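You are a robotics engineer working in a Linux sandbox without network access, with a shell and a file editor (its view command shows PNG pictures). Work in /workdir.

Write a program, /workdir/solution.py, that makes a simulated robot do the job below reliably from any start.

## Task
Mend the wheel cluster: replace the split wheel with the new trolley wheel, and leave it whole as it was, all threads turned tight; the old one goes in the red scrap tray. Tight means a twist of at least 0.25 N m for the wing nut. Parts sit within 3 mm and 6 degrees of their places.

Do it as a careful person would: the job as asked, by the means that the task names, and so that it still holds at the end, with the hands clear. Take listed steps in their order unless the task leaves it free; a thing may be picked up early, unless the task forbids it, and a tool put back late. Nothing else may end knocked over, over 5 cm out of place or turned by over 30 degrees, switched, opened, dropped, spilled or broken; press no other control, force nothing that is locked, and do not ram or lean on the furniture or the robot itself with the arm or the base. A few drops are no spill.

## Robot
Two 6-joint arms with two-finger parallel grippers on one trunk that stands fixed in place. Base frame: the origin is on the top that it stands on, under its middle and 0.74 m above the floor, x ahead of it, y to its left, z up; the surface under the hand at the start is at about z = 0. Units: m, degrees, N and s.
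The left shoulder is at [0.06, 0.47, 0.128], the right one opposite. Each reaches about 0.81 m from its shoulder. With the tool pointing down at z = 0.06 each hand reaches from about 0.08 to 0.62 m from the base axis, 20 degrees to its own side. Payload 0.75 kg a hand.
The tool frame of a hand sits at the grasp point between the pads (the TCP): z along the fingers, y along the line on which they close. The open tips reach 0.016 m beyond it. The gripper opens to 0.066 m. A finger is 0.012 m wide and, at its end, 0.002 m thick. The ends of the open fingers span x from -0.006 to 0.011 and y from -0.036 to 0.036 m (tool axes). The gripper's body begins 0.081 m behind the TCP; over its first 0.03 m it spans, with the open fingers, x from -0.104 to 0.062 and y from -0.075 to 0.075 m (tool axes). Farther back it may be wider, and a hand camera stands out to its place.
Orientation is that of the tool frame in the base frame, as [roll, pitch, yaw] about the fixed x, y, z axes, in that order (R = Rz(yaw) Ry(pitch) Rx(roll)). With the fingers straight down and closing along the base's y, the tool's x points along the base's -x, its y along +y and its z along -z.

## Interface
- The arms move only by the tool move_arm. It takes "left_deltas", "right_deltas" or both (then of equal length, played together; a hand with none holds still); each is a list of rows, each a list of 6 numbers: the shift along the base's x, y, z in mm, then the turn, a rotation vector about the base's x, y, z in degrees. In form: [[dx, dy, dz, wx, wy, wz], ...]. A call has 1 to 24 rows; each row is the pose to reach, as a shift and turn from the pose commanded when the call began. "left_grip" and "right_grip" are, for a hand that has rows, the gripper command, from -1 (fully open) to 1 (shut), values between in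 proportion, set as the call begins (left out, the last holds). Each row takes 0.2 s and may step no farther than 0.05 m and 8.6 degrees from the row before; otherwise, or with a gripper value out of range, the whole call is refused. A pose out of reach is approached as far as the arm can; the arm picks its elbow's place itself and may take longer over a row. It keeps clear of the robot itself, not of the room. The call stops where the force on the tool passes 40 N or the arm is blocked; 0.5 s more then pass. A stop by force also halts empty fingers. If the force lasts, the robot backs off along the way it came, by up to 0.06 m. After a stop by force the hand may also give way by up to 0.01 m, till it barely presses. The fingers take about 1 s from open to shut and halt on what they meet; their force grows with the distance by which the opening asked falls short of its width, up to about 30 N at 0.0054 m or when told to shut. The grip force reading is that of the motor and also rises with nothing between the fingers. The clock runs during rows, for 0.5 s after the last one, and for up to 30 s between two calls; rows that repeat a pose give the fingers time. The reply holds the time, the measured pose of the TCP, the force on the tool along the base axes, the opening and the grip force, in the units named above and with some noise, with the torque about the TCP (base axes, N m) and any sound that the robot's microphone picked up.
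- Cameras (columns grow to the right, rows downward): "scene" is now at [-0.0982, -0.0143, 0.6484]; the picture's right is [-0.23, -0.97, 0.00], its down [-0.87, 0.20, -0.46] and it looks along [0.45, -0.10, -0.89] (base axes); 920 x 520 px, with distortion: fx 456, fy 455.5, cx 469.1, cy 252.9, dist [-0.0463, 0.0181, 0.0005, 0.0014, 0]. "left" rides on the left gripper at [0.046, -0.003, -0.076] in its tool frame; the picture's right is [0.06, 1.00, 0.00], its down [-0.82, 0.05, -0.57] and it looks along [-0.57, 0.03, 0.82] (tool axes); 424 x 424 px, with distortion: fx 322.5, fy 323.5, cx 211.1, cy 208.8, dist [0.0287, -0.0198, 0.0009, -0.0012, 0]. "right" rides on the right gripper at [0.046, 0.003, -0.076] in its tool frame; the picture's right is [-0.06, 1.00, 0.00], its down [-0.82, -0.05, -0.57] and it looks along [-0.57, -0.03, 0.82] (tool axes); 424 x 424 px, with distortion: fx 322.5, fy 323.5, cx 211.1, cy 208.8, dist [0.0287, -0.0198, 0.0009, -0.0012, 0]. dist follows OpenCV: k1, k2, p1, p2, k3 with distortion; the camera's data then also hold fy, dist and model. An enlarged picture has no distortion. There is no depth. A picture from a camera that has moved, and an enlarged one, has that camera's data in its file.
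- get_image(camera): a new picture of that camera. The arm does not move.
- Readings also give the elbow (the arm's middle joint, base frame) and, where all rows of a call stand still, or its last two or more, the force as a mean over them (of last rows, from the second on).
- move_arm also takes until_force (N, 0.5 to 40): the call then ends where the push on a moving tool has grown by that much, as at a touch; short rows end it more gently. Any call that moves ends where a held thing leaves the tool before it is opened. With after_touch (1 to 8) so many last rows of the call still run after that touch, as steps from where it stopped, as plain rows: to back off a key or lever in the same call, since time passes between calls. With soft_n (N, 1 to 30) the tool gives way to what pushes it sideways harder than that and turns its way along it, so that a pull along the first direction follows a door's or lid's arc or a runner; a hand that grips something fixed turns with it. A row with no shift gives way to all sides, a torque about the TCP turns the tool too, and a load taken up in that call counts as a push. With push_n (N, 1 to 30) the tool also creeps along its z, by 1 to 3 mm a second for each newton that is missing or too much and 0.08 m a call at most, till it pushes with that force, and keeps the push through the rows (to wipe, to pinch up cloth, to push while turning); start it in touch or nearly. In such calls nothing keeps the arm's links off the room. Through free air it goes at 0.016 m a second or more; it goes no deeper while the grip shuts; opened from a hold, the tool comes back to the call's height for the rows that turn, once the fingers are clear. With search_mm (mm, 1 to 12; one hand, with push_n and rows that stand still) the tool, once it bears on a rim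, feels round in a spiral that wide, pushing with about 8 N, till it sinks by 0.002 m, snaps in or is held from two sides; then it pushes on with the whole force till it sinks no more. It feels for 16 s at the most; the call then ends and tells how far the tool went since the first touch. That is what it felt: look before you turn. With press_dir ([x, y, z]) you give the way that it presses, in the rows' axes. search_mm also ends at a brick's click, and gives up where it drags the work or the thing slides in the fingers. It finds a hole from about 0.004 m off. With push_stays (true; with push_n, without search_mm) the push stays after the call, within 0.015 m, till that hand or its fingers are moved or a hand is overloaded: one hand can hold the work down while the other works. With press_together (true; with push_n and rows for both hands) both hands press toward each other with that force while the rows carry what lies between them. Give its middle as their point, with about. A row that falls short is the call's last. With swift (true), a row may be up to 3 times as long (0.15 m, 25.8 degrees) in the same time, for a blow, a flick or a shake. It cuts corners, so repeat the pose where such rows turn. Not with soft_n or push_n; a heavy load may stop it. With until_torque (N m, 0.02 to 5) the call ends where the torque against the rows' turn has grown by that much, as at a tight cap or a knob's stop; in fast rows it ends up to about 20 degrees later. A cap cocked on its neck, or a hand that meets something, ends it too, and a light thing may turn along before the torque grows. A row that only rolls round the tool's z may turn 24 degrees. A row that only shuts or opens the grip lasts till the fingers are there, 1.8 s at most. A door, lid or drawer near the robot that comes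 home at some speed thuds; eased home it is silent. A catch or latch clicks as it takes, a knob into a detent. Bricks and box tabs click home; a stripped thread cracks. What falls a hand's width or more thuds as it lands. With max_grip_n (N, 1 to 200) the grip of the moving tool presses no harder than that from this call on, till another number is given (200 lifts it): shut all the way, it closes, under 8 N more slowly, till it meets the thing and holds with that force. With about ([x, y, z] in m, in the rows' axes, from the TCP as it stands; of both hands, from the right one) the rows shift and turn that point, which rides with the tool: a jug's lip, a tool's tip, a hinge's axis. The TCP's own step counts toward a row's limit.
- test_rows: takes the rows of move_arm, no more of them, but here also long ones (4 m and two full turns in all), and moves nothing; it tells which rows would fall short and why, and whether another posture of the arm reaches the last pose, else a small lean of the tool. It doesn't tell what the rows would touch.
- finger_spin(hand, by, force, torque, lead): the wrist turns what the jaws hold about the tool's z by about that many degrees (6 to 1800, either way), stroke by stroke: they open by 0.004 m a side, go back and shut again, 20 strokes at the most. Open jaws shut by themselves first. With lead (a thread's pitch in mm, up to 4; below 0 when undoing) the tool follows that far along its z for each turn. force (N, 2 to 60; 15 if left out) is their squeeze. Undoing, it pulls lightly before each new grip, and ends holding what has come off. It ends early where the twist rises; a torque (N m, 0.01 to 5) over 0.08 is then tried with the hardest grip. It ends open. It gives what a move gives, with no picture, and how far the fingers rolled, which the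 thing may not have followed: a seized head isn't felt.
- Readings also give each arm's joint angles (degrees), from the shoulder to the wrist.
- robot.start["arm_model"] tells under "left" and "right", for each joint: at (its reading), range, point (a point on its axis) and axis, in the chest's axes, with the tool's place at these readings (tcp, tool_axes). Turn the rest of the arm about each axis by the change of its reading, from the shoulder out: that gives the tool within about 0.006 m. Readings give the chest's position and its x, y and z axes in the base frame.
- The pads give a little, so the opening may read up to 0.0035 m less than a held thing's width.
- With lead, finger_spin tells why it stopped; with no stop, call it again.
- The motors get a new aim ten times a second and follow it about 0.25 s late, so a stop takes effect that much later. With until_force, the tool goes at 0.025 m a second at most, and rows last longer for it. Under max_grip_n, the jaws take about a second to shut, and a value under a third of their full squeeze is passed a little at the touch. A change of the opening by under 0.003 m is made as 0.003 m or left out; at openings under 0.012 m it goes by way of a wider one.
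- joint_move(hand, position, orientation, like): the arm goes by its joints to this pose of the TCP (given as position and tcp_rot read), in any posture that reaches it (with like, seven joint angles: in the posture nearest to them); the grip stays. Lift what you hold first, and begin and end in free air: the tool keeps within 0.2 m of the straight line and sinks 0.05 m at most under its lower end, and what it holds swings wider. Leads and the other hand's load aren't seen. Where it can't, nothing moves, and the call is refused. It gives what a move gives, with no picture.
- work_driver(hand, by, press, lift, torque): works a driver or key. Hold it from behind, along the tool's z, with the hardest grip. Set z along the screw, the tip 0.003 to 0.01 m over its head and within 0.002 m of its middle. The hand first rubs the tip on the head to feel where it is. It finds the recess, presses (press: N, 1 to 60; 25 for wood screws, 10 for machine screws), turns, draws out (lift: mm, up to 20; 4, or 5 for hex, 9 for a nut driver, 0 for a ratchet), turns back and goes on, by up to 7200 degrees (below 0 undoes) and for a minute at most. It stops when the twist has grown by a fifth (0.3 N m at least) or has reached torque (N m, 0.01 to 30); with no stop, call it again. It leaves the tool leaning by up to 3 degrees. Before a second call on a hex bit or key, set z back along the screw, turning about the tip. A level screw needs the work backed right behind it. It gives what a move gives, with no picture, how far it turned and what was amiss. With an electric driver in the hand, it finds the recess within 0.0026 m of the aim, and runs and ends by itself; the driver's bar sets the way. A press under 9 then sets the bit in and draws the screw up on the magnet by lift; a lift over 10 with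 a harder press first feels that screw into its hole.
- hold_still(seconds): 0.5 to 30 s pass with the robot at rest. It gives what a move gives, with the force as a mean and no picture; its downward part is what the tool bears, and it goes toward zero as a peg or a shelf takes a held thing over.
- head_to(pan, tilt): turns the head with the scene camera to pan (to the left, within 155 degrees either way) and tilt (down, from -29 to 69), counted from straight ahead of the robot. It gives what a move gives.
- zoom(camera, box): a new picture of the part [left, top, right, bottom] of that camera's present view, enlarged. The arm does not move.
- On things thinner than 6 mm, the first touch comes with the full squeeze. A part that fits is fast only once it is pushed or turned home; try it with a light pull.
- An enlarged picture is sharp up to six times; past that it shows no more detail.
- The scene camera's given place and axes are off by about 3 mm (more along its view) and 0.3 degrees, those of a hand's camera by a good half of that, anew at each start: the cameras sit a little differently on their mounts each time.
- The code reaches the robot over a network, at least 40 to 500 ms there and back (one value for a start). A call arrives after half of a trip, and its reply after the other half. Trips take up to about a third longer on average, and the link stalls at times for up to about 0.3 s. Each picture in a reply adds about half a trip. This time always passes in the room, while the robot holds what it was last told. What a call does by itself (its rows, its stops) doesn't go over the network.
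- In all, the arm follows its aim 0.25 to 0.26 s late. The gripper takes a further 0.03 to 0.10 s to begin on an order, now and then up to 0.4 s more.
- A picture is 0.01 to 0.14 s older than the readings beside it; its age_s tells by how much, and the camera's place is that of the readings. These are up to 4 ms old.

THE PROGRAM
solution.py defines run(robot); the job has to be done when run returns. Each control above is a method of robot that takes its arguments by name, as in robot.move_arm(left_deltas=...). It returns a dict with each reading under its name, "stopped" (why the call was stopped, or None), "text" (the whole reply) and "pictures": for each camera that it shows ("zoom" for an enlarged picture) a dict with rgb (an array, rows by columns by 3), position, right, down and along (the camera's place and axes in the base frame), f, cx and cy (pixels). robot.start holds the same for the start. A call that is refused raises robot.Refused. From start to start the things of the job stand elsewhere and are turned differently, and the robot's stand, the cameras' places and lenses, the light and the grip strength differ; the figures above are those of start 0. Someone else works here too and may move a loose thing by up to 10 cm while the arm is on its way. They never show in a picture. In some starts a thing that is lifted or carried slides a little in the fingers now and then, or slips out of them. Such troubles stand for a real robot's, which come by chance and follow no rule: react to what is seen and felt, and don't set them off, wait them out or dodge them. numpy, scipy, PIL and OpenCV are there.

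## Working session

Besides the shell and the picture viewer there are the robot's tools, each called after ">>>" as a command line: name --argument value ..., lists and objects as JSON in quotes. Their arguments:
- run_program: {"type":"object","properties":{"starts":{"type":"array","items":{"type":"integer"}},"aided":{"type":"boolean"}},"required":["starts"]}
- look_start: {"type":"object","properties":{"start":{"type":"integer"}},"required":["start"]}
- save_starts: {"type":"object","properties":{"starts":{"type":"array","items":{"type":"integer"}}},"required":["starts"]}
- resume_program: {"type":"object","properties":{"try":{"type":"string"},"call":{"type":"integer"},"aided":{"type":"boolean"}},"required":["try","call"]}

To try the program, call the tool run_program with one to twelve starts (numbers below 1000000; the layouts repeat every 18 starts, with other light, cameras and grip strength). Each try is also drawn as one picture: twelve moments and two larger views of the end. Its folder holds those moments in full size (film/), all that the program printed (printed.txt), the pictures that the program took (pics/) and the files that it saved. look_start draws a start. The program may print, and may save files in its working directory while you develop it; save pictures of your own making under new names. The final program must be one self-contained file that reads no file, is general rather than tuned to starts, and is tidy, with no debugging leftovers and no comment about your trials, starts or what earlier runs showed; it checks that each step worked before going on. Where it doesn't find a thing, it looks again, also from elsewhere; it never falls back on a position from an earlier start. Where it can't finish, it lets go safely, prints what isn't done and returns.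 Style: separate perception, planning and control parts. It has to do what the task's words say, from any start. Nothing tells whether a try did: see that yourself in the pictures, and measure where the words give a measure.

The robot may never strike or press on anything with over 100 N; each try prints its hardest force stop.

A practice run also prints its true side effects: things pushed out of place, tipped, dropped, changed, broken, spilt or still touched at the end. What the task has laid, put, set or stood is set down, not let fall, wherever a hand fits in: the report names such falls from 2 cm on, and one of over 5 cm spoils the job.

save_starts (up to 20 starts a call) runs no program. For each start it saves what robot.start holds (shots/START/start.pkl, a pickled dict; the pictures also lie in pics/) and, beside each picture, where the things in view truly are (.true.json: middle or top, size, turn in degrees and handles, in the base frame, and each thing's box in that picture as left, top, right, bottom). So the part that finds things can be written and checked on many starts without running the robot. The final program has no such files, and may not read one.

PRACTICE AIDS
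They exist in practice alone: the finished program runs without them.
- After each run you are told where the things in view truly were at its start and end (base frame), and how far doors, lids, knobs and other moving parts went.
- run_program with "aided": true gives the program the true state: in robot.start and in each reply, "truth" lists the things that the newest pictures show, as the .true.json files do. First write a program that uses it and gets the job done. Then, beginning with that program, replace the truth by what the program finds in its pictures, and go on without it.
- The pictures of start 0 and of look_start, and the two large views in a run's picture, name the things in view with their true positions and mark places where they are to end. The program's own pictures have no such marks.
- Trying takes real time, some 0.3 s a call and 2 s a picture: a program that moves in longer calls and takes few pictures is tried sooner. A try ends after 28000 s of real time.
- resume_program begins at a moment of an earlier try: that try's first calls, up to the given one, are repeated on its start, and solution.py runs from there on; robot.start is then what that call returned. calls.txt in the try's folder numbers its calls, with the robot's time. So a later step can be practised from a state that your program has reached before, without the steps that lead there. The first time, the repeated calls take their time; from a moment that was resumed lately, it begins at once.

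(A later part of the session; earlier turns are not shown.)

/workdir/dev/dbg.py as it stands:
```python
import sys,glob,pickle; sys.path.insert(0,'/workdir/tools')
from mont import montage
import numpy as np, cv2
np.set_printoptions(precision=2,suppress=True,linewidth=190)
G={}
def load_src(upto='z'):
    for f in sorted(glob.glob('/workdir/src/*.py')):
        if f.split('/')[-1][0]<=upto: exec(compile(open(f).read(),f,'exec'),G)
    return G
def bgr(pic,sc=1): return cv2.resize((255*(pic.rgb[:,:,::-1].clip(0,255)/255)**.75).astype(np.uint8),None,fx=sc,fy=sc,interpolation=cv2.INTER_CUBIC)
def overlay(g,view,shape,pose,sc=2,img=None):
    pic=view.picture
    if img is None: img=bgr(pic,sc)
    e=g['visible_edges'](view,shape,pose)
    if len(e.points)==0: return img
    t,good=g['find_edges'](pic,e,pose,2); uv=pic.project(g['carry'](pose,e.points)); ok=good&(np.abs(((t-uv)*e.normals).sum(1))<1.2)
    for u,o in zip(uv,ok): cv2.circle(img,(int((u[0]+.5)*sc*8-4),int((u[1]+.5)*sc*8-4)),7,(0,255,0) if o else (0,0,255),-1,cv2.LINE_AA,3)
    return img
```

```bash
cd /workdir; cat src/g_job.py
```

```text
# ========================================================================= the job

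class Eyes:
    """Takes the pictures that it needs, and keeps the world's poses up to date."""

    HEAD_POSES = ((0, 62), (30, 58), (-30, 58), (0, 45))
    SURE = 0.55                     # the share of a shape's edges that has to be seen

    def __init__(self, link, hands, world):
        self.link, self.hands, self.world = link, hands, world
        self.head_correction = np.eye(4)

    def overview(self, box=None):
        picture = self.link.picture("scene", box)
        picture.pose = self.head_correction @ picture.pose
        return picture

    def overviews(self):
        self.hands.rest()
        for pan, tilt in self.HEAD_POSES:
            self.link.call("head_to", pan=pan, tilt=tilt)
            yield self.overview()

    def enlarged(self, picture, point, radius):
        half = max(45, 2.6 * radius * picture.scale_at(point))
        size = np.array([picture.width, picture.height])
        middle = np.clip(picture.project(point), half, size - half)
        return self.overview([*(middle - half), *(middle + half)])

    def search(self, picture, kind, near=None, fingers=()):
        """The best fit of a kind of thing at the patches of its colour, or None."""
        known, fits = [*fingers, *self.world.solids()], []
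        relief = self.world.relief() if kind.grips else Relief([], self.world.clutter)
        points = [relief.meet(picture, patch, kind.middle) for patch in colour_patches(picture, kind, known)[:12]]
        points = [point for point in points if point is not None]
        if near is not None:
            points = [point for point in points if norm((point - near)[:2]) < 0.2] or points
        for point in points[:6]:
            close = picture if fingers or not kind.grips else self.enlarged(picture, point, kind.radius)
            view = self.world.view(close, None, point[2] - kind.middle + 0.01, fingers)
            fits.append(identify([view], kind, point, 0.012 + 0.3 * kind.radius))
            if fits[-1].support > 0.78:
                break
        return max((fit for fit in fits if fit.support > self.SURE and fit.count > 25), key=merit, default=None)

    def find_cluster(self):
        """Fix the world's frame by the cluster. Returns the stud of the split wheel."""
        for picture in self.overviews():
            fit = self.search(picture, CLUSTER)
            if fit:
                cluster = level(*fit.pose[:2, 3], 0, heading(fit.pose))
                split_stud = darkest_wheel(picture, fit.pose)
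                self.head_correction = cluster @ inv(fit.pose)
                self.world.set_cluster(cluster, split_stud)
                return split_stud
        raise Trouble("the cluster is not to be seen")

    def find(self, thing):
        """Look for a thing with the head's camera, and then with a hand's all round its last place."""
        near = None if thing.pose is None else thing.middle
        thing.lost, thing.fitted = True, False
        fits = (self.search(picture, thing.kind, near) for picture in self.overviews())
        fit = next(filter(None, itertools.chain(fits, self.search_by_hand(thing.kind, near))), None)
        if fit is None:
            raise Trouble(f"the {thing.name} is not to be seen")
        thing.seen_at(fit.pose)
        if near is not None and thing.kind.grips:
            self.examine(thing)
        elif lean(thing.pose) < 10:
            thing.pose = raised(upright(thing.pose), -thing.pose[2, 3])

    def tour(self, arm, point, height):
        """Take the hand from one viewpoint over a point to the next."""
        for pose in viewpoints(arm, self.world, point, height):
            with suppress(NoWay):
                self.hands.travel(arm, pose)
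                yield pose

    def search_by_hand(self, kind, near):
        for point in ([] if near is None else [near * [1, 1, 0]]) + [self.world.cluster[:3, 3]]:
            arm = self.nearest_arm(point)
            for _ in itertools.islice(self.tour(arm, point, 0.17), 6):
                yield self.search(arm.look(), kind, near, arm.fingers())

    def examine(self, thing):
        """Measure how a thing lies, from several sides."""
        arm = self.nearest_arm(thing.middle)
        views = [self.world.view(self.look(arm, thing), thing, thing.pose[2, 3] + 0.005, arm.fingers())
                 for _ in itertools.islice(self.tour(arm, thing.middle, 0.055 + thing.kind.radius), 3)]
        if views:
            fit = max(identify(views, thing.kind, thing.middle, 0.012),
                      locate(views, thing.kind.shape, [thing.pose], spread(8, 15), 0.012, 2, 12), key=merit)
            if fit.support < self.SURE:
                raise Lost("it does not look the same from near by")
            thing.seen_at(fit.pose)
            thing.fitted = self.world.on_stud(thing)

    def map_clutter(self):
        self.world.clutter = clutter_heights(next(self.overviews()), self.world.solids())

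    def nearest_arm(self, point):
        return self.calibrated(min(self.hands.arms, key=lambda arm: norm(point - arm.chain.shoulder)))

    def cluster_shape(self, without=None):
        return moved(self.world.solids(without), inv(self.world.cluster))

    def calibrated(self, arm):
        """The arm, once it has seen its fingers and, from three sides, the cluster."""
        calibration, cluster = arm.calibration, self.world.cluster
        if calibration.complete:
            return arm
        for _ in self.tour(arm, cluster[:3, 3] + [0, 0, 0.05], 0.105):
            picture = arm.look()
            if not calibration.finger_views:
                fingers = finger_shape(arm.opening)
                fit = locate([View(picture, [], [])], fingers, [arm.tool], spread(2, 0.3), 0.006, 3, 14)
                if fit.support > 0.7:
                    calibration.add_fingers(inv(picture.pose) @ fit.pose, fit.covariance)
                    picture.pose = arm.tool @ calibration.mount
            guesses = [cluster @ level(yaw=turn) for turn in (0, -6, 6)]
            fit = locate([View(picture, arm.fingers(), [])], self.cluster_shape(), guesses, spread(20, 5), 0.045, 4, 10)
            if fit.support > self.SURE and fit.count > 120:
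                calibration.add_view(arm.joints, inv(picture.pose) @ fit.pose, fit.covariance, cluster)
            if calibration.complete:
                return arm
        raise Trouble(f"the {arm.hand} hand's camera does not make out the cluster or the fingers")

    def look(self, arm, subject):
        """A picture from a hand; over the board, the arm's pose is corrected by what it shows."""
        picture, cluster = arm.look(), self.world.cluster
        if self.world.over_board(subject.pose):
            before = arm.calibration.correction
            fit = refine([View(picture, arm.fingers(), [])], self.cluster_shape(), cluster,
                         before @ cluster, spread(1.5, 0.25))
            if fit.support > self.SURE and fit.count > 60:
                arm.calibration.correction = cluster @ inv(fit.pose) @ before
                picture.pose = arm.tool @ arm.calibration.mount
        return picture

    def track(self, arm, thing):
        """Measure a thing that should lie under the hand."""
        kind, level_now = thing.kind, lean(thing.pose) < 4
        view = self.world.view(self.look(arm, thing), thing, thing.pose[2, 3], arm.fingers())
        turns = np.arange(-kind.period / 2, kind.period / 2, 15) if level_now and kind.period else [0]
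        sigma = spread((1, 1, 2), (1, 1, 10)) if thing.fitted else spread((10, 10, 2.5), (2, 2, 10))
        fit = locate([view], kind.shape, [thing.pose @ level(yaw=turn) for turn in turns], sigma,
                     0.005 if thing.fitted else 0.02, 4)
        if fit.support < self.SURE or fit.count < 25:
            raise Lost("it is not where it was")
        if thing.fitted and abs(fit.pose[2, 3] - thing.pose[2, 3]) < 2 * MM:
            known = level(*thing.pose[:3, 3], heading(fit.pose))
            fit = refine([view], kind.shape, fit.pose, known, spread((1, 1, 0.05), (0.2, 0.2, 10)), 3)
        thing.seen_at(fit.pose)

    def confirm(self, arm, thing):
        """See that a thing under the hand is still in its place. Returns by how much it is off."""
        before = thing.pose
        try:
            self.track(arm, thing)
        except Lost:
            self.find(thing)
            raise Trouble(f"the {thing.name} had to be sought again") from None
        if apart(thing.pose, before)[0] > 0.015:
            raise Trouble(f"the {thing.name} has moved")
        return (thing.pose - before)[:3, 3]

    def track_held(self, arm):
        """Measure how the held thing sits in the fingers."""
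        self.hands.check_hold()
        thing, hold = self.hands.held[:2]
        picture = self.look(arm, thing)
        view = View(picture, arm.fingers(), self.world.solids(thing))
        guesses = [arm.tool @ pitched(angle) @ hold for angle in (0, -10, 10)]
        fit = locate([view], thing.kind.shape, guesses[:1], spread(3, 4), 0.006)
        if fit.support < 0.7:
            fit = max(fit, locate([view], thing.kind.shape, guesses, spread(5, 8), 0.012, 4, 12), key=merit)
        if fit.support > 0.45:
            self.hands.held = self.hands.held._replace(hold=inv(arm.tool) @ fit.pose)
        self.hands.check_hold()


class Job:
    TWISTS = (0.5, 0.42, 0.36)      # N m as read, with the wrist's friction in it; less after each slip
    FIRM = (0, 3, 6)                # N beyond the usual, for a part that drags on its studs
    STROKES = 5                     # half turns between two looks at a nut

    def __init__(self, robot):
        self.world, link = World(), Link(robot)
        self.hands = Hands(link, self.world)
        self.eyes = Eyes(link, self.hands, self.world)
        self.nuts = [self.world.add(f"wing nut {index + 1}", NUT) for index in range(3)]
        self.plate = self.world.add("star plate", PLATE)
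        self.split_wheel = self.world.add("split wheel", SPLIT_WHEEL)
        self.new_wheel = self.world.add("new wheel", WHEEL)
        self.tray = self.world.add("scrap tray", TRAY)
        self.axle = None
        self.bad_grip = False       # the held thing would not go on

    def steps(self):
        """(what, the thing that it is about, an action that says whether it is done)"""
        return [
            ("find the parts", None, self.survey),
            *((f"take off {nut.name}", nut, partial(self.take_off, nut)) for nut in self.nuts),
            ("take off the star plate", self.plate, partial(self.lay_down, self.plate)),
            ("put the split wheel in the scrap tray", self.split_wheel, self.scrap),
            ("fit the new wheel", self.new_wheel, self.fit_wheel),
            ("put the star plate back", self.plate, self.fit_plate),
            *((f"tighten {nut.name}", nut, partial(self.fasten, index)) for index, nut in enumerate(self.nuts)),
        ]

    # ---- the steps

    def survey(self):
        self.hands.clear_view()
        split_stud = self.eyes.find_cluster()
        cluster = self.world.cluster
        self.axle = cluster @ stud_frame(split_stud, WHEEL_SEAT)
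        self.split_wheel.fit_at(self.axle)
        self.plate.fit_at(raised(cluster, PLATE_SEAT))
        for index, nut in enumerate(self.nuts):
            nut.fit_at(level(*(cluster @ stud_frame(index, NUT_SEAT))[:3, 3], heading(cluster)))
        self.eyes.find(self.tray)
        self.eyes.find(self.new_wheel)
        self.eyes.map_clutter()
        return True

    def take_off(self, nut):
        if not nut.fitted:
            return self.lay_down(nut)
        self.unscrew(nut)
        return False

    def lay_down(self, thing):
        if self.hands.held or not self.world.stands_free(thing):
            self.bring(thing, None)
        return self.world.stands_free(thing)

    def scrap(self):
        wheel, tray = self.split_wheel, self.tray
        if tray.lost:
            self.eyes.find(tray)
        if self.hands.held or not self.world.in_tray(wheel, tray):
            self.bring(wheel, Place(raised(tray.pose, TRAY_FLOOR), None), tray)
            self.eyes.find(tray)
        return self.world.in_tray(wheel, tray)

    def fit_wheel(self):
        self.bring(self.new_wheel, Place(self.axle, STUD_TOP))
        return self.new_wheel.fitted

    def fit_plate(self):
        self.bring(self.plate, Place(raised(self.world.cluster, PLATE_SEAT), STUD_TOP))
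        return self.plate.fitted

    def fasten(self, index):
        if self.nuts[index].fitted:
            return self.screw_down(self.nuts[index])
        self.bring(self.nuts[index], Place(self.world.cluster @ stud_frame(index, THREAD_TOP), STUD_TOP))
        return False

    # ---- carrying

    def bring(self, thing, place, holder=None):
        """Take a thing to a place, or else to the bare table, from where that is easier.

        holder: the loose thing that the place is in.
        """
        if not self.hands.held:
            self.pick(self.eyes.calibrated(self.arm_for(thing, place)), thing)
        arm = self.hands.out
        self.eyes.track_held(arm)
        if place is None or self.bad_grip or self.placing(place).pose is None:
            place, holder = self.spare_place(thing.middle if place is None else place.pose[:3, 3]), None
        goal = self.aim(arm, place)
        if holder:
            goal = frame(origin=self.eyes.confirm(arm, holder)) @ goal
        self.put(arm, place, goal)

    def spare_place(self, near):
        """A place on the bare table for the held thing: the nearest that is about as good as any.

        The best patch for the star plate, which needs the most room, is kept for it.
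        """
        arm, thing, kept = self.hands.out, self.hands.held.thing, []
        if thing is not self.plate and self.plate.fitted:
            kept = [(place.pose[:3, 3], PLATE.radius + 0.01)
                    for place in free_places(arm, self.world, self.plate, self.plate.middle)[:1]]
        places = free_places(arm, self.world, thing, near, kept)[:150:3]
        if not places:
            raise Trouble("there is no room on the table")
        costs = np.array([self.placing(place).cost for place in places])
        return places[np.argmax(costs <= costs.min() + 2)]

    def arm_for(self, thing, place):
        def cost(arm):
            grasp = plan_grasp(arm, self.world, thing)
            total = grasp.cost + 0.3 * (arm is not self.hands.out)
            if place and grasp.pose is not None:
                hold = inv(grasp.pose) @ thing.pose
                total += min(30, plan_place(arm, self.world, thing, hold, grasp.grip, place).cost)
            return total + 3 * norm((thing.middle - arm.chain.shoulder)[:2])

        return min(self.hands.arms, key=cost)

    def placing(self, place):
        return plan_place(self.hands.out, self.world, *self.hands.held[:3], place)

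    def reach(self, arm, thing, planner):
        """Hover over a thing, measure it, and take the open fingers down round it."""
        plan = planner()
        for _ in range(4):
            if plan.pose is None:
                break
            try:
                self.hands.travel(arm, plan.pose, plan.grip.opening)
                self.eyes.track(arm, thing)
                before, plan = plan, planner()
                if plan.grip == before.grip and np.less(apart(plan.pose, before.pose), (0.006, 12)).all():
                    arm.settle(raised(plan.pose, min(0.025, arm.tool[2, 3] - plan.pose[2, 3])), MM)
                    arm.settle(plan.pose)
                    return plan
            except Trouble as trouble:
                if not isinstance(trouble, Lost):
                    arm.failures.append(plan.pose)
                raise
        raise Lost("the hand finds no way to grip it")

    def pick(self, arm, thing):
        grip = self.reach(arm, thing, partial(plan_grasp, arm, self.world, thing)).grip
        self.hands.shut(grip)
        if not self.lift(arm, thing, grip):
            self.hands.let_go(grip)
            raise Trouble("it does not come off")

    def lift(self, arm, thing, grip):
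        """Raise what the fingers have shut on, with only a light pull. Returns whether it came."""
        start, hold = arm.tool, inv(arm.tool) @ thing.pose
        hold[1, 3] -= carry(hold, [0, 0, grip.height])[1]
        self.hands.held, self.bad_grip = Held(thing, hold, grip, arm.opening), False
        height = max(STUD_TOP + 0.005 - thing.pose[2, 3] if thing.fitted else 0, 0.012)
        threaded = thing.kind is NUT and thing.fitted
        if ((not threaded or arm.slide(raised(start, 5 * MM), slack=3 * MM))
                and arm.slide(raised(start, height), (0,) if threaded else self.FIRM)):
            thing.fitted = False
            self.hands.check_hold()
            return True
        arm.slide(start)
        self.hands.held = None
        return False

    def put(self, arm, place, goal):
        thing, _, grip, _ = self.hands.held
        if place.entry and thing.kind is NUT:
            self.set_on_stud(arm, place, goal)
        elif place.entry:
            self.thread_on(arm, place, goal)
        elif not arm.slide(goal):
            self.world.taken.append((place.pose[:3, 3], thing.kind.radius))
            raise Trouble("something lies in its way")
        self.hands.check_hold()
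        self.hands.let_go(grip)
        self.eyes.track(arm, thing)
        if place.entry and norm((thing.pose - place.pose)[:3, 3]) < 2.5 * MM and lean(thing.pose) < 6:
            thing.fit_at(level(*place.pose[:3, 3], heading(thing.pose)))

    def thread_on(self, arm, place, goal):
        """Lower the held thing over its studs; where it catches, again from a little aside."""
        over = place.entry + 0.004 - place.pose[2, 3]
        for shift in np.array([(0, 0), (1, 0), (-0.5, 0.9), (-0.5, -0.9)]) * MM:
            arm.settle(raised(goal, over), MM)
            goal = level(*shift) @ self.aim(arm, place, goal)
            arm.settle(raised(goal, over), 0.35 * MM)
            if arm.slide(goal, self.FIRM, 1.8 * MM):
                return
            if not arm.slide(raised(goal, over), self.FIRM):
                self.hands.let_go(self.hands.held.grip)
                raise Lost("it has jammed")
        self.bad_grip = True
        raise Trouble("it does not go on")

    def set_on_stud(self, arm, place, goal):
        """Bring the held nut to its stud's end, until it is seen to be level and in the middle.

        It is not pressed on, as that can tip it out of the fingers.
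        """
        nut = self.hands.held.thing
        arm.settle(raised(goal, 8 * MM), MM)
        goal = self.aim(arm, place, goal)
        for _ in range(8):
            arm.settle(raised(goal, 3 * MM), 0.4 * MM)
            goal = self.aim(arm, place, goal)
            miss = (nut.pose - place.pose)[:3, 3]
            if norm(miss[:2]) < 0.7 * MM and miss[2] < 4.2 * MM and lean(nut.pose) < 4:
                return
        self.bad_grip = True
        raise Trouble("it does not go on")

    def aim(self, arm, place, goal=None):
        """The tool's goal for a place, as planned from a look over it."""
        for _ in range(3):
            if goal is None:
                goal = self.placing(place).pose
                if goal is None:
                    break
                self.hands.travel(arm, goal)
            self.eyes.track_held(arm)
            before, goal = goal, self.placing(place).pose
            if goal is not None and np.less(apart(goal, before), (0.008, 8)).all():
                return goal
            goal = None
        raise Trouble("the hand finds no way to set it down")

    # ---- turning

    def strokes(self, nut, sense):
        """Grip a nut's wings again and again; yields the arm and the last joint's end of the sweep.

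        The caller turns the nut each time; sense is 1 to undo it and -1 to do it up. The strokes
        end where the hand has got too high on the wings, or its fingertips too near the plate.
        """
        arm = self.eyes.nearest_arm(nut.middle)
        middle = sweep_middle(arm, self.world, nut)
        planner = partial(plan_turning_grip, nut, middle, sense)
        self.reach(arm, nut, planner)
        end = arm.joints[5] + 90 * sense - wrap(heading(arm.tool) - middle)
        for stroke in range(self.STROKES):
            lowest, highest = NUT_SEAT + FINGER_REACH + 3.2 * MM, planner().pose[2, 3] + 1.3 * MM
            if stroke and not lowest < arm.tool[2, 3] < highest:
                return
            if stroke:
                arm.roll(arm.joints[5] - 180 * sense, wait=4, opening=WING_TIPS.opening)
            self.hands.shut(WING_TIPS)
            yield arm, end

    def turn(self, arm, nut, angle, **options):
        """Turn a gripped nut till the last joint is at an angle. Returns whether that was cut short."""
        start, height = arm.joints[5], nut.pose[2, 3]
        rise = np.clip(height + THREAD_PITCH * (angle - start) / 360, NUT_SEAT, max(height, THREAD_TOP)) - height
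        stopped = arm.roll(angle + np.sign(angle - start), rise, **options)
        turned = arm.joints[5] - start
        nut.pose = nut.pose @ level(z=rise * min(1, abs(turned) / max(abs(angle - start), 1)), yaw=turned)
        if arm.opening < WING_TIPS.width - 4 * MM:
            raise Trouble("the fingers slipped off its wings")
        return bool(stopped)

    def unscrew(self, nut):
        """Some strokes on a nut. Once it may be free, each of them ends with a light pull."""
        for arm, end in self.strokes(nut, 1):
            if self.turn(arm, nut, end):
                raise Trouble("it does not turn")
            if nut.pose[2, 3] > THREAD_TOP - 1.3 * THREAD_PITCH and self.lift(arm, nut, WING_TIPS):
                return
            if arm.adrift:
                break
        self.hands.let_go(WING_TIPS)

    def screw_down(self, nut):
        """Some strokes on a nut. Returns whether it is tight and seen to sit on the plate."""
        for arm, end in self.strokes(nut, -1):
            height = nut.pose[2, 3]
            if height > THREAD_TOP - 1.5 * THREAD_PITCH:
                lower = min(height + LOOSE_HEIGHT - 0.3 * MM - arm.tool[2, 3], 0)
                arm.move(raised(arm.tool, lower), press=1.0, free=False)
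            near_seat = height < NUT_SEAT + THREAD_PITCH or nut.twist > 0.25
            if (near_seat or self.turn(arm, nut, end, until_torque=0.2)) and not self.tighten(arm, nut, end):
                break
            if nut.twist >= self.wanted_twist(nut):
                break
        self.hands.let_go(WING_TIPS)
        if nut.twist < self.wanted_twist(nut):
            return False
        self.eyes.track(arm, nut)
        if nut.pose[2, 3] > NUT_SEAT + 2 * MM:
            nut.twist = 0.0
            self.unscrew(nut)
            raise Trouble("it went tight above the plate")
        return True

    def wanted_twist(self, nut):
        return self.TWISTS[min(nut.slips, len(self.TWISTS) - 1)]

    def tighten(self, arm, nut, end):
        """Turn on in steps that get smaller as the twist grows. Returns whether the grip held."""
        width, wanted, peak = arm.opening, self.wanted_twist(nut), 0.0
        nut.twist = last = min(nut.twist, wanted - 0.1)
        while nut.twist < wanted and arm.joints[5] > end + 2:
            step = np.clip((wanted - max(last, nut.twist)) / 0.03, 3, 15)
            self.turn(arm, nut, max(arm.joints[5] - step, end))
            if arm.opening < width - 1.7 * MM or (peak > 0.3 and arm.twist < peak - 0.1):
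                nut.slips += peak > 0.3
                return False
            nut.twist = max(nut.twist, (last + arm.twist) / 2)
            last, peak = arm.twist, max(peak, arm.twist)
        return True

    # ---- keeping on

    def persist(self, thing, action):
        """Repeat an action until it is done, and see to what goes wrong on the way."""
        setbacks = 0
        for _ in range(40):
            try:
                if thing and thing.lost:
                    self.eyes.find(thing)
                if action():
                    return
            except Trouble as trouble:
                setbacks += 1
                if thing is None or setbacks > 12:
                    raise
                print(f"  {thing.name}: {trouble}")
                self.steady(thing, trouble)
        raise Trouble("it does not get any further")

    def steady(self, thing, trouble):
        """After a setback: find out what the hand still holds, and open it if that is nothing."""
        if isinstance(trouble, NoWay):
            with suppress(Trouble):
                self.hands.rest()
        if self.hands.held:
            try:
                return self.hands.check_hold()
            except Lost as loss:
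                trouble = loss
        thing.lost |= isinstance(trouble, Lost)
        if self.hands.out and self.hands.out.opening < WING_TIPS.opening - 0.008:
            self.hands.out.grip(WING_TIPS.opening)

    def finish(self):
        """Set down what is still held, and take the hands away."""
        if self.hands.held:
            self.persist(self.hands.held.thing, lambda: not self.hands.held or self.lay_down(self.hands.held.thing))
        self.hands.rest()


def run(robot):
    job = Job(robot)
    steps = job.steps()
    try:
        while steps:
            job.persist(*steps[0][1:])
            print(f"Done: {steps.pop(0)[0]}.")
    except Trouble as trouble:
        print(f"Stopped: {trouble}. Not done: {'; '.join(step[0] for step in steps)}.")
    try:
        job.finish()
    except Trouble as trouble:
        print(f"The hands are not clear: {trouble}.")
```

```bash
cd /workdir; cat src/e_planning.py src/b_parts.py
```

```text
# ======================================================================== planning

Plan = namedtuple("Plan", "pose grip cost")
# Where a part is to go. entry: the height of what it has to be threaded on, or None.
Place = namedtuple("Place", "pose entry")

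NO_PLAN = Plan(None, None, np.inf)
WANTED_ROOM = np.array([2, 6, 14]) * MM       # round the fingertips, the fingers and the body
TRAVEL_HEIGHT = 0.044                         # clears any loose part, wherever it may lie
TURNING_HEIGHT = 0.020                        # of the tool over a seated nut that it turns
LOOSE_HEIGHT = 0.0172                         # and over one at the thread's end, which could tip
HALF_SWEEP = 105


def crowding(relief, pose, opening):
    """The cost of how little room the hand has at a pose; infinite if it would touch."""
    tips, fingers, body = (carry(pose, points) for points in hand_points(opening))
    tips[:, 2] = np.maximum(tips[:, 2], WANTED_ROOM[0] + 1e-6)      # they may come down to the table
    room = np.array([relief.room(points) for points in (tips, fingers, body)])
    return np.inf if room.min() < 0 else 3 * np.maximum(1 - room / WANTED_ROOM, 0).sum()


def strain(arm, pose, slack=8):
    """The cost of the arm's posture at and over a pose; infinite if out of reach."""
    cost = 0.0
    for height in (0, 0.05):
        goal = raised(pose, height)
        joints = arm.joints_for(goal)
        bend = joints[2] - arm.chain.straight_elbow
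        if (apart(goal, arm.calibration.tool(joints))[0] > MM or bend < 18
                or (np.abs(joints - arm.chain.limits.mean(1)) > np.ptp(arm.chain.limits, axis=1) / 2 - slack).any()):
            return np.inf
        cost += max(0, 45 - bend) / 40 + abs(joints - arm.joints)[5] / 500
    near_failures = sum(distance < 0.02 and angle < 20 for distance, angle in map(partial(apart, pose), arm.failures))
    return cost + 4 * near_failures


def best_plan(arm, relief, options):
    """The cheapest of some plans, counting in room and posture."""
    options = [plan._replace(cost=plan.cost + crowding(relief, plan.pose, plan.grip.opening)) for plan in options]
    best = NO_PLAN
    for plan in sorted(options, key=lambda plan: plan.cost)[:60]:
        if plan.cost >= best.cost:
            break
        best = min(best, plan._replace(cost=plan.cost + strain(arm, plan.pose)), key=lambda plan: plan.cost)
    return best


def tip_rise(relief, pose, grip):
    """How much higher the hand has to be for its fingertips to touch nothing."""
    tips = carry(pose, hand_points(grip.opening)[0])
    return max(0, (relief.under(tips)[:, 0] - tips[:, 2]).max() + 0.3 * MM)


def closing_yaws(arm, thing, grip):
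    """The headings of the hand with which its fingers close level on the thing, and their costs."""
    if grip.axis is not None:
        across = thing.pose[:3, grip.axis]
        return [(bearing(across) + side, 0) for side in (90, -90) if abs(across[2]) < 0.55]
    if lean(thing.pose) > 6:
        return [(bearing(thing.pose[:3, 2]) + side, 0) for side in (0, 180)]
    if thing.kind is PLATE:         # best with one of its arms in full view of the camera
        return [(heading(thing.pose) + turn, float(turn % 120 > 0)) for turn in range(0, 360, 20)]
    return [(heading(arm.tool) + turn, 0) for turn in range(0, 360, 15)]


def plan_grasp(arm, world, thing):
    relief, options, axis = world.relief(thing), [], thing.pose[:3, 2]
    for grip in thing.kind.grips:
        contact = carry(thing.pose, [0, 0, grip.height])
        for yaw, cost in closing_yaws(arm, thing, grip):
            aligned = -np.degrees(np.arctan2(axis @ level(yaw=yaw)[:3, 0], axis[2]))
            for pitch in {*range(-40, 41, 10), float(np.clip(aligned, -25, 25))}:
                pose = pointing_down(contact, yaw) @ pitched(pitch) @ frame(origin=np.negative(grip.pad))
                rise = tip_rise(relief, pose, grip)
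                if rise < FINGER_REACH - grip.pad[2] - 2.5 * MM:
                    options.append(Plan(raised(pose, rise), grip,
                                        grip.cost + cost + abs(pitch - aligned) / 12 + rise / (4 * MM)))
    return best_plan(arm, relief, options)


def plan_place(arm, world, thing, hold, grip, place):
    """The tool's pose for setting a thing down; hold is the thing's pose in the tool's frame.

    On the table, a thing that is held askew is brought as near upright as the hand can lean.
    """
    now = pointing_down((0, 0, 0), heading(arm.tool)) @ hold
    tilt, askew = lean(now), inv(upright(now)) @ now
    if place.entry and thing.kind is PLATE:
        yaws = [(heading(place.pose) + turn, 3.0 * (turn > 0)) for turn in (0, 120, 240)]
    else:
        yaws = [(heading(upright(now)) + turn, 0) for turn in range(0, 360, 15)]
    relief, options = world.relief(thing), []
    for left in [0] if place.entry else np.arange(0, tilt + 1, 5):
        lying = between(np.eye(4), askew, left / max(tilt, 1))
        lying = raised(lying, -carry(lying, corners(thing.kind.shape))[:, 2].min())
        for yaw, cost in yaws:
            pose = level(*place.pose[:3, 3], yaw) @ lying @ inv(hold)
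            slant, rise = 180 - lean(pose), tip_rise(relief, pose, grip)
            if slant < (27 if place.entry else 48) and rise < 10 * MM:
                options.append(Plan(raised(pose, rise), grip, cost + left / 4 + slant / 40 + rise / (2 * MM)))
    return best_plan(arm, relief, options)


def free_places(arm, world, thing, near, kept=()):
    """Places on the bare table for a thing: first those that are roomy and near a point.

    kept: (point, radius) of patches that are to stay free.
    """
    bare = (world.relief(thing).heights <= 0).astype(np.uint8)
    points = Relief.cell_points()[::5, ::5].reshape(-1, 3)
    room = cv2.distanceTransform(bare, cv2.DIST_L2, 5)[::5, ::5].ravel() * Relief.CELL
    for point, radius in [*kept, *world.taken]:
        room = np.minimum(room, norm(points - point, axis=1) - radius)
    room -= thing.kind.radius
    reach = norm((points - arm.chain.shoulder)[:, :2], axis=1)
    usable = ((room > 0.012) & (reach > 0.2) & (reach < 0.53) & (points[:, 0] > 0.07)
              & (np.abs(points[:, 1]) < 0.42) & (norm(points, axis=1) > 0.17))
    costs = norm((points - near)[:, :2], axis=1) + np.maximum(reach - 0.42, 0) + 8 * np.maximum(0.03 - room, 0)
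    return [Place(level(*point), None) for point in points[usable][np.argsort(costs[usable])]]


def sweep_middle(arm, world, nut):
    """The heading about which the hand has most room to swing to and fro over a nut."""
    relief = world.relief(nut)
    place = [*nut.pose[:2, 3], NUT_SEAT + TURNING_HEIGHT]
    yaws = np.arange(0, 360, 15)
    room = np.array([min(crowding(relief, pointing_down(place, yaw), WING_TIPS.opening), 20) for yaw in yaws])
    wrist = np.abs(wrap(arm.joints_for(pointing_down(place, 0))[5] + yaws))
    costs = [room[np.abs(wrap(yaws - yaw)) <= HALF_SWEEP].sum() for yaw in yaws] + wrist / 100
    return yaws[np.argmin(np.where(wrist < 168 - HALF_SWEEP, costs, np.inf))]


def plan_turning_grip(nut, middle, sense):
    """The grip on a nut's wing tips that lies farthest back in the sweep.

    The higher it is, the deeper the fingers take it; deeper too to do it up, as they then bear more twist.
    """
    yaw = middle + wrap(heading(nut.pose) - middle + 12 * sense, 180) - 12 * sense
    x, y, z = nut.pose[:3, 3]
    height = np.interp(z, (NUT_SEAT, THREAD_TOP), (TURNING_HEIGHT - 1.3 * MM * (sense < 0), LOOSE_HEIGHT))
    return Plan(pointing_down((x, y, max(z, NUT_SEAT) + height), yaw), WING_TIPS, 0.0)


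def viewpoints(arm, world, point, height):
    """Tool poses from which the camera sees a point; the first three look from well apart."""
    relief, found = world.relief(), []
    leeway = 0.003 if arm.calibration.views else 0.022
    for yaw in range(0, 360, 15):
        place = point + level(yaw=yaw)[:3, :3] @ [0.6 * height, 0, height]
        outward = (place - arm.chain.shoulder) * [1, 1, 0]
        pose = pointing_down(place - outward * max(0, 1 - 0.52 / norm(outward)), yaw)
        seen = carry(inv(pose @ arm.calibration.mount), point)
        near_by = [level(*shift) @ pose for shift in itertools.product((-leeway, leeway), repeat=2)]
        if (norm(seen[:2]) < 0.4 * seen[2] and all(crowding(relief, other, FULL_OPENING) < 4 for other in near_by)
                and strain(arm, pose) < 4):
            found.append((arm.joints_for(pose)[5], pose))
    if len(found) < 3:
        return [pose for _, pose in found]
    wrist = np.array([angle for angle, _ in found])

    def spacing(trio):
        return np.minimum(np.abs(np.diff(wrist[list(trio)])), 85).prod() ** 0.5 - 0.1 * np.abs(wrist[list(trio)]).max()

    trio = max(itertools.combinations(np.argsort(wrist), 3), key=spacing)
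    trio = min(trio, trio[::-1], key=lambda order: abs(wrist[order[0]] - arm.joints[5]))
    return [found[i][1] for i in [*trio, *(i for i in range(0, len(found), 3) if i not in trio)]]


def straight(start, end, pace, turn=None):
    """Poses along a line; turn is the change of heading, where that is not the shortest one."""
    turn = wrap(heading(end) - heading(start)) if turn is None else turn
    unturned = frame(level(yaw=-turn)[:3, :3] @ end[:3, :3], end[:3, 3])
    distance, tilt = apart(unturned, start)
    count = int(np.ceil(max(distance / pace, np.hypot(turn, tilt) / 7, 1e-3)))
    poses = [between(start, unturned, (i + 1) / count) for i in range(count)]
    return [frame(level(yaw=turn * (i + 1) / count)[:3, :3] @ pose[:3, :3], pose[:3, 3])
            for i, pose in enumerate(poses)]


def arched(relief, track, points):
    """The track, lifted so that points that ride with the tool pass over all that is low.

    It rises on the spot, and comes down at its end as far as there is room to spare.
    """
    poses, start = np.array(track), track[0]
    heights, ceiling = poses[:, 2, 3].copy(), max(poses[:, 2, 3].max(), 0.11) + 0.07
    for index, pose in enumerate(poses):
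        spots = carry(pose, points)
        needed = pose[2, 3] + np.maximum(relief.under(spots)[:, -1], TRAVEL_HEIGHT) - spots[:, 2]
        heights[index] = needed[needed < ceiling].max(initial=pose[2, 3])
    end = raised(track[-1], heights[-1] - track[-1][2, 3])
    arch = np.minimum(np.maximum.accumulate(heights), np.maximum.accumulate(heights[::-1])[::-1])
    poses[:, 2, 3] = np.max([arch, np.r_[arch[1:], 0], np.r_[0, arch[:-1]]], axis=0)
    return straight(start, poses[0], 0.012) + list(poses[1:]) + straight(poses[-1], end, 0.015)


def plan_route(arm, relief, goal, opening, load):
    """Poses that lead from the tool, over and round everything, to a little above goal.

    load: points of what the hand holds, in the tool's frame.
    """
    start, points = arm.tool, np.vstack([*hand_points(opening), load])
    change = arm.joints_for(goal) - arm.joints
    turn = change[5] - change[0]
    turn += wrap(heading(goal) - heading(start) - turn)
    _, y, z = (start + goal)[:3, 3] / 2
    tracks = [straight(start, goal, 0.02, turn)]
    for hub in (goal[:3, 3], start[:3, 3], (0.21, y, z), *((0.23, arm.side * out, z) for out in (0.2, 0.3))):
        before, after = frame(start[:3, :3], hub), frame(goal[:3, :3], hub)
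        tracks.append(straight(start, before, 0.02) + straight(before, after, 0.02, turn)
                      + straight(after, goal, 0.02))
    routes = []
    for track in tracks:
        route = arched(relief, [start] + track, points)
        intrusions = np.array([relief.intrusions(carry(pose, points)) for pose in route])
        if intrusions[:, 0].max() <= intrusions[0, 0]:
            closeness = np.count_nonzero(intrusions, axis=1).sum()
            routes.append((len(route) + 2 * closeness + max(pose[2, 3] for pose in route) / 0.004, route))
    for _, route in sorted(routes, key=lambda entry: entry[0]):
        if arm.path(route) is not None:
            return route
    raise NoWay("there is no clear way for the hand")


def load_points(kind, hold):
    """Points that fill a held thing, in the tool's frame."""
    ticks = np.linspace(-1, 1, 3 + 2 * int(kind.radius / 0.012)) * kind.radius
    top = corners(kind.shape)[:, 2].max()
    return carry(hold, [(x, y, z) for x in ticks for y in ticks for z in (0, top)
                        if np.hypot(x, y) < 1.02 * kind.radius])


# ===================================================================== part models
# A shape is a list of convex solids, those that hide others first. A solid's tone is how it
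# should look (warmth, lightness); only solids marked as traced have edges that are fitted.

Solid = namedtuple("Solid", "points tone traced")

TONES = {
    "table": (0.0, 0.0), "wood": (0.20, -0.08), "blue": (-0.32, -0.16), "brass": (0.36, -0.12),
    "steel": (0.0, -0.02), "tyre": (-0.04, -0.10), "orange": (0.48, -0.12),
    "worn tyre": (0.02, -0.26), "worn hub": (0.22, -0.26), "black": (0.0, -0.36),
    "bore": (0.22, -0.40), "red": (0.36, -0.18),
}

STUD_CIRCLE, STUD_BEARINGS = 0.060, (180.0, 60.0, -60.0)
WHEEL_SEAT, PLATE_SEAT, NUT_SEAT, THREAD_TOP, STUD_TOP = 0.033, 0.062, 0.065, 0.073, 0.076
THREAD_PITCH = 1.25 * MM
TRAY_INSIDE, TRAY_FLOOR = 0.060, 0.004
FINGER_REACH, FULL_OPENING = 0.0165, 0.066


def solid(points_mm, tone, traced=True):
    return Solid(np.asarray(points_mm, float) * MM, TONES[tone], traced)


def lathe(profile_mm, tone, traced=True, at=(0, 0)):
    """A solid of revolution from (radius, height) pairs."""
    angles = np.linspace(0, 2 * np.pi, 48, endpoint=False)
    return solid([(at[0] + r * np.cos(a), at[1] + r * np.sin(a), z)
                  for r, z in profile_mm for a in angles], tone, traced)


def moved(shape, pose):
    return [part._replace(points=carry(pose, part.points)) for part in shape]


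def backdrop(shape):
    """The shape as something that only hides or lies behind what is fitted."""
    return [part._replace(traced=False) for part in shape]


def corners(shape):
    return np.vstack([part.points for part in shape])


def stud_frame(index, z=0.0):
    """The frame of a stud in the cluster's frame, with x pointing outward."""
    return level(yaw=STUD_BEARINGS[index]) @ level(x=STUD_CIRCLE, z=z)


def nut_shape():
    """The wing nut; the origin is under its hub and the wings lie along y."""
    wing = [(7.4, 3.4), (12.8, 4.8), (18.25, 12.7), (18.55, 14.9), (18.05, 17.2), (16.7, 19.2),
            (14.5, 20.15), (12.2, 19.95), (10.1, 18.9), (6.45, 10.9)]
    wings = [solid([(x, side * r, z) for r, z in wing for x in (-1.5, 1.5)], "brass") for side in (1, -1)]
    return wings + [lathe([(7.79, 0), (7.79, 11.1)], "brass")]


def star_shape():
    """The sheet of the star plate and of the carrier; its arms lie at STUD_BEARINGS."""
    edge = [(8, 19.8), (66, 12.9), (70, 11.6), (73, 9.2), (75, 5.8), (75.7, 2.5)]
    arm = solid([(x, side * y, z) for x, y in edge for side in (1, -1) for z in (0, 3)], "blue")
    arms = [moved([arm], level(yaw=angle))[0] for angle in STUD_BEARINGS]
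    return [lathe([(26, 0), (26, 3)], "blue", False)] + arms


def plate_shape():
    """The star plate; the origin is under its knob."""
    return [lathe([(13, 3), (13, 19.5), (11.5, 21)], "black")] + star_shape()


def wheel_shape(split=False):
    """A wheel; the origin is under its bore."""
    hub, tyre = ("worn hub", "worn tyre") if split else ("orange", "tyre")
    profile = [(25, 1.5), (28.6, 3.6), (30, 7), (30, 21), (28.6, 24.4), (25, 26.5)]
    return [lathe([(6.0, 27.2)], "bore"), lathe([(10.5, 28)], hub, False),
            lathe([(20, 26.4)], hub), lathe(profile, tyre), lathe([(10.5, 0)], hub, False)]


def stand_layers(wheels):
    """What stays of the cluster, with good wheels on the given studs, as (height, shape) pairs.

    The cluster's origin is on the table under the carrier's middle.
    """
    ticks = np.linspace(-1, 1, 9)
    rim = [(s, t) for s in (1, -1) for t in ticks] + [(t, s) for s in (1, -1) for t in ticks]
    board = solid([(90 * x, 100 * y, z) for x, y in rim for z in (1, 12)], "wood")
    screws = [lathe([(3.4, 14.8)], "steel", at=(78 * s, 88 * t)) for s in (1, -1) for t in (1, -1)]
    stud = lathe([(4, 65), (4, 73), (3, 76)], "steel")
    axle = lathe([(5, 32), (5, 62)], "steel", False)
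    layers = [(-0.01, screws + [board]), (0.029, backdrop(moved(star_shape(), level(z=0.029)))),
              (0.035, [lathe([(10.5, 32), (10.5, 62)], "steel", False)])]
    for index in range(3):
        layers += [(0.063, moved([stud], stud_frame(index))), (0.030, moved([axle], stud_frame(index)))]
    return layers + [(WHEEL_SEAT, moved(wheel_shape(), stud_frame(index, WHEEL_SEAT))) for index in wheels]


def stacked(layers):
    """One shape from (height, shape) pairs, as seen from above."""
    return [part for _, shape in sorted(layers, key=lambda layer: -layer[0]) for part in shape]


def tray_shape():
    wall = solid([(x, y, z) for x in (60, 64) for y in (-54, 54) for z in (0, 30)], "red")
    shape = [solid([(x, y, z) for x in (-60, 60) for y in (-60, 60) for z in (0, 4)], "red", False)]
    for angle in range(0, 360, 90):
        shape += moved([wall, lathe([(9, 0), (9, 30)], "red", False, at=(54, 54))], level(yaw=angle))
    return shape


def finger_shape(opening):
    """Both fingers in the tool's frame, as the hand's camera sees them."""
    half, tip = opening / 2 / MM, FINGER_REACH / MM
    shape = []
    for side in (1, -1):
        blade = [(x, side * (half + out), tip - back) for back in (0, 62)
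                 for x in (8.8 + 0.25 * back, -1.4 - 0.169 * back) for out in (0, 1 + 0.24 * back)]
        knuckle = [(x, side * (half + out), z) for x in (-12, 28) for out in (1, 40) for z in (-50, -62)]
        shape += [solid(knuckle, "black", False), solid(blade, "black")]
    return shape


@lru_cache
def hand_points(opening):
    """Points on the fingertips, the fingers and the body of a hand, in the tool's frame."""
    half, tip = opening / 2 / MM, FINGER_REACH / MM

    def section(back):
        return [(x, side * (half + out), tip - back) for side in (1, -1)
                for x in np.linspace(-2 - 0.18 * back, 9 + 0.25 * back, 4)
                for out in np.linspace(0, 2 + 0.25 * back, 3)]

    fingers = [point for back in range(12, 63, 8) for point in section(back)]
    fingers += [(x, side * (half + out), -50) for x in (-12, 8, 28) for out in (0, 13, 26, 40) for side in (1, -1)]
    rail = itertools.product((-30, -12, 7, 26), np.linspace(-76, 76, 9), (-66, -111))
    bracket = [(x, y, z) for y in (-26, 0, 26) for x, z in
               ((-48, -100), (-66, -102), (-84, -96), (-102, -87), (-114, -112), (-85, -130))]
    camera = itertools.product((42, 63), (-14, 14), (-66, -92))
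    wrist = itertools.product((-35, 0, 35), (-35, 0, 35), (-140, -190))
    body = [*rail, *bracket, *camera, *wrist]
    return [np.array(points) * MM for points in (section(0) + section(5), fingers, body)]


# A grip closes along the part's x (0), y (1) or any diameter (None), at a height over the part's
# origin, and with that point at `pad` in the tool's frame.
Grip = namedtuple("Grip", "axis height pad width opening cost")

# colour: bounds of log(red/green), log(green/blue) and log brightness, against the table's.
# period: the turn about z that leaves the part alike (0: any). leans: how it may come to lie.
Kind = namedtuple("Kind", "shape radius middle colour period leans grips")

BLUE = ((-2, -2, -3), (-0.18, -0.3, 1))
WING_TIPS = Grip(1, 0.015, (0.002, 0, 0.003), 0.0355, 0.050, 0.0)
TYRE = Grip(None, 0.014, (0.003, 0, 0.008), 0.059, FULL_OPENING, 0.0)

NUT = Kind(nut_shape(), 0.019, 0.008, ((-0.02, 0.36, -2), (0.38, 2, 1)), 180, (0, 45, 90, 126),
           (WING_TIPS, Grip(0, 0.006, (0.003, 0, 0.0125), 0.015, 0.030, 3.0)))
PLATE = Kind(plate_shape(), 0.076, 0.003, BLUE, 120, (0, 18),
             (Grip(None, 0.013, (0.003, 0, 0.010), 0.025, 0.045, 0.0),))
WHEEL = Kind(wheel_shape(), 0.030, 0.020, ((0.35, 0.28, -1.5), (2, 2, 1)), 0, (0, 25, 55, 90), (TYRE,))
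SPLIT_WHEEL = WHEEL._replace(shape=wheel_shape(split=True), colour=((0, -0.03, -3), (0.35, 0.3, -0.85)))
TRAY = Kind(tray_shape(), 0.090, 0.015, ((0.55, -0.2, -3), (3, 0.22, 1)), 90, (0,), ())
CLUSTER = Kind(stacked(stand_layers(range(3)) + [(PLATE_SEAT, moved(plate_shape(), level(z=PLATE_SEAT)))]),
               0.135, 0.062, BLUE, 360, (0,), ())
```

```bash
cd /workdir; cat dev/settles.py; echo ------; cat dev/tail.py | head -120; ls runs | tail -30; du -sh runs; df -h /workdir | tail -1
```

```text
import re,glob,sys,numpy as np
for pre in sys.argv[1:]:
    R={}; per=[]
    for f in sorted(glob.glob(f'/workdir/runs/{pre}*/dbg.txt')):
        last=0; a=[]; land=[]; k=0
        for l in open(f):
            m=re.match(r'\s*(\d+)\s+[\d.]+\s+(.*)',l)
            if not m: continue
            n=int(m[1]); t=m[2]
            if 'settle' in t[:10] and ') 0.0' not in t: a.append(n-last)
            last=n
        per.append(np.mean(a)); R.setdefault('a',[]).extend(a)
    a=np.array(R['a']); print(pre,len(a),'mean %.2f'%a.mean(),'>=8: %.3f'%(a>=8).mean(),'11: %.3f'%(a>=11).mean(),np.round(per,1))
------
# ---------------- development logging
import sys, os, pickle, time, traceback, glob
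sys.path.insert(0,'/workdir/dev')
from dbg import overlay, bgr
np.set_printoptions(precision=1,suppress=True,linewidth=200)
RESUME=None; HOOK=None
class D: n=0; t=0; truth=[]; f=None; depth=0; job=None; log=[]; lastfit=None
def dbg(*a): print('%4d %6.1f'%(D.n,D.t),' '*D.depth,*a,file=D.f,flush=True)
class Rec:
    def __init__(s,r): s.r=r; s.Refused=r.Refused; s.start=r.start
    def __getattr__(s,n):
        def f(**k):
            try: o=getattr(s.r,n)(**k)
            except s.Refused as e: dbg('REFUSED',n,e); raise
            D.n+=1; D.t=o.get('time',D.t); D.truth=o.get('truth',D.truth)
            D.log.append((D.n,n,k,{a:b for a,b in o.items() if a!='pictures'}))
            extra=[l for l in o['text'].split('\n') if l and not l.startswith(('left','right','chest','head','time','taken','stops so'))] if n in('move_arm','joint_move') else []
            if o.get('stopped') or extra: dbg('STOP' if o.get('stopped') else 'TEXT',n,o.get('stopped'),'' if extra==[o.get('stopped')] else extra)
            return o
        return f
def pz(p): return 'None' if p is None else '(%.1f %.1f %.1f h%.1f l%.1f)'%(*(p[:3,3]*1000),heading(p),min(lean(p),180-lean(p)))
def tru(th):
    if th.pose is None: return ''
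    nm={id(NUT):'wing nut',id(PLATE):'star plate',id(WHEEL):'trolley wheel',id(SPLIT_WHEEL):'split wheel',id(TRAY):'scrap tray'}[id(th.kind)]
    c=carry(th.pose,{'wing nut':(0,0,.01),'star plate':(-.015,0,.0105),'scrap tray':(0,0,.015)}.get(nm,(0,0,.014)))
    cl=[t for t in D.truth if t['name']==nm]
    if not cl: return ''
    fix=getattr(D,'fix',np.eye(4)); t=min(cl,key=lambda t:norm(carry(fix,t['centre'])-c))
    return 'truth-est %s yaw %s tilt %s'%((carry(fix,t['centre'])-c)*1000,t['yaw'],t['tilt'])
def hook(cls,name,after=None,enter=True):
    fn=getattr(cls,name)
    def w(self,*a,**k):
        ds=' '.join(x.hand if isinstance(x,Arm) else x.name if isinstance(x,Thing) else pz(x) if isinstance(x,np.ndarray) and x.shape==(4,4) else pz(x.pose) if isinstance(x,Place) else '%.1f'%x if isinstance(x,(int,float)) else '' for x in a)
        if enter: dbg(name,ds)
        D.depth+=enter
        try: r=fn(self,*a,**k)
        except Trouble as e:
            if not getattr(e,'told',0): dbg('!!',name,ds,type(e).__name__,e); e.told=1
            raise
        finally: D.depth-=enter
        if after: dbg('' if enter else name+' '+ds,'->',after(self,r,*a))
        return r
    setattr(cls,name,w)
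_locate,_refine=locate,refine
def save_ov(tag,views,shape,fit):
    im=[overlay(globals(),v,shape,fit.pose,sc=1.5 if v.picture.width<500 else 1) for v in views]
    cv2.imwrite('ov/%04d_%s.jpg'%(D.n,tag),np.hstack(im),[1,88])
def locate(views,shape,*a,**k):
    D.inloc=1; f=_locate(views,shape,*a,**k); D.inloc=0; D.k=getattr(D,'k',0)+1
    dbg('locate %.2f %d'%(f.support,f.count),pz(f.pose)); save_ov('loc%d'%D.k,views,shape,f); return f
def refine(views,shape,pose,*a,**k):
    f=_refine(views,shape,pose,*a,**k)
    if not getattr(D,'inloc',0) and len(shape)>15: g=gap(f.pose,pose); dbg('cluster %.2f %d'%(f.support,f.count),g[:3]*1000,np.degrees(g[3:]).round(2).tolist()); save_ov('clu',views,shape,f)
    return f
def _fc(s,r):
    sp=[t for t in D.truth if t['name']=='star plate']
    if sp:
        C=level(*sp[0]['centre'][:2],0,sp[0]['yaw']+90)@level(.015); C[:2,3]=np.round(C[:2,3]/.005)*.005; D.fix=s.world.cluster@inv(C)
    return pz(s.world.cluster),r
hook(Eyes,'find_cluster',_fc); hook(Eyes,'find',lambda s,r,t:pz(t.pose)+tru(t)); hook(Eyes,'examine')
hook(Eyes,'track',lambda s,r,a,t:pz(t.pose)+tru(t),False)
hook(Eyes,'track_held',lambda s,r,a:'hold '+pz(s.hands.held.hold)+' '+pz(s.hands.held.thing.pose)+tru(s.hands.held.thing),False)
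hook(Hands,'travel',lambda s,r,a,*x:pz(a.tool),False); hook(Hands,'shut',lambda s,r,g:'%.1f'%(s.out.opening*1000),False)
hook(Arm,'settle',lambda s,r,g,*x:'%s'%(gap(g,s.tool)[:3]*1000),False); hook(Arm,'slide',lambda s,r,g,*x:'%s %s F %s'%(r,gap(g,s.tool)[:3]*1000,s.reading('contact_force')),False); hook(Arm,'back_off',lambda s,r:pz(s.tool),False)
for _n in 'pick put unscrew screw_down'.split(): hook(Job,_n)
hook(Job,'turn',lambda s,r,a,n,x:'%s j6 %.1f M %.2f open %.1f z %.1f F %s %s'%(r,a.joints[5],a.twist,a.opening*1000,a.tool[2,3]*1000,a.reading('contact_force'),tru(n)),False)
def state(job):
    return dict(things=[{k:v for k,v in vars(t).items() if k!='kind'} for t in job.world.things],cluster=job.world.cluster,clutter=job.world.clutter,axle=job.axle,hc=job.eyes.head_correction,fix=getattr(D,'fix',np.eye(4)),
        out=job.hands.out and job.hands.out.hand,split=getattr(job.world,'split_stud',0),
        held=job.hands.held and (job.hands.held.thing.name,job.hands.held.hold,tuple(job.hands.held.grip),job.hands.held.width),
        arms=[dict(own={k:getattr(a,k) for k in('aim','adrift','bias','friction')},cal={k:v for k,v in vars(a.calibration).items() if k!='chain'}) for a in job.hands.arms])
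def restore(job,s):
    for t,d in zip(job.world.things,s['things']): vars(t).update(d)
    job.world.set_cluster(s['cluster'],s['split']); job.world.clutter=s['clutter']; job.axle=s['axle']; job.eyes.head_correction=s['hc']; D.fix=s['fix']
    for a,d in zip(job.hands.arms,s['arms']):
        vars(a).update(d['own']); vars(a.calibration).update(d['cal'])
        if a.hand==s['out']: job.hands.out=a
    by={t.name:t for t in job.world.things}
    if s['held']: job.hands.held=Held(by[s['held'][0]],s['held'][1],Grip(*s['held'][2]),s['held'][3])
_run=run; _steps=Job.steps; _init=Job.__init__
def _steps2(job):
    D.job=job; st=_steps(job)
    def wrapped(i,what,action):
        def f():
            if i: pickle.dump(dict(state(job),step=i,start=D.start),open('state/%d.pkl'%D.n,'wb'))
            D.step=i; dbg('==',what); return action()
        return f
    st=[(w,t,wrapped(i,w,a)) for i,(w,t,a) in enumerate(st)]
    if RESUME: restore(job,D.state); job.eyes.link.readings=D.now; st=st[D.state['step']:]; D.step=D.state['step']
    return HOOK(job,st) if HOOK else st
Job.steps=_steps2
def run(robot):
    os.makedirs('ov',exist_ok=True); os.makedirs('state',exist_ok=True); D.f=open('dbg.txt','w'); rb=Rec(robot); t0=time.time()
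    if RESUME:
        D.state=pickle.load(open('/workdir/runs/%s/state/%d.pkl'%RESUME,'rb')); D.now=robot.start; rb.start=D.state['start']; D.n=RESUME[1]
    D.start=rb.start
    out=sys.stdout; import io; sys.stdout=buf=io.StringIO()
    try: _run(rb)
    except Exception: traceback.print_exc(file=D.f); raise
    finally:
        sys.stdout=out; lines=buf.getvalue().split('\n'); print(sum(l.startswith('Done') for l in lines),'done;',' | '.join(l.strip()[:70] for l in lines if l and not l.startswith('Done')))
        dbg('END real %.0f cpu %.0f'%(time.time()-t0,time.process_time())); pickle.dump(D.log,open('log.pkl','wb'))
030_start2031
030_start2032
030_start2033
030_start2034
030_start2035
031_start2027
032_start2001
032_start2027
032_start2029
032_start2036
032_start2037
032_start2038
032_start2039
032_start2040
032_start2041
032_start2042
032_start2043
032_start2044
033_start2045
033_start2046
033_start2047
033_start2048
033_start2049
033_start2050
033_start2051
033_start2052
033_start2053
033_start2054
033_start2055
033_start2056
16G	runs
/dev/vda        252G   18G   65G  22% /
```

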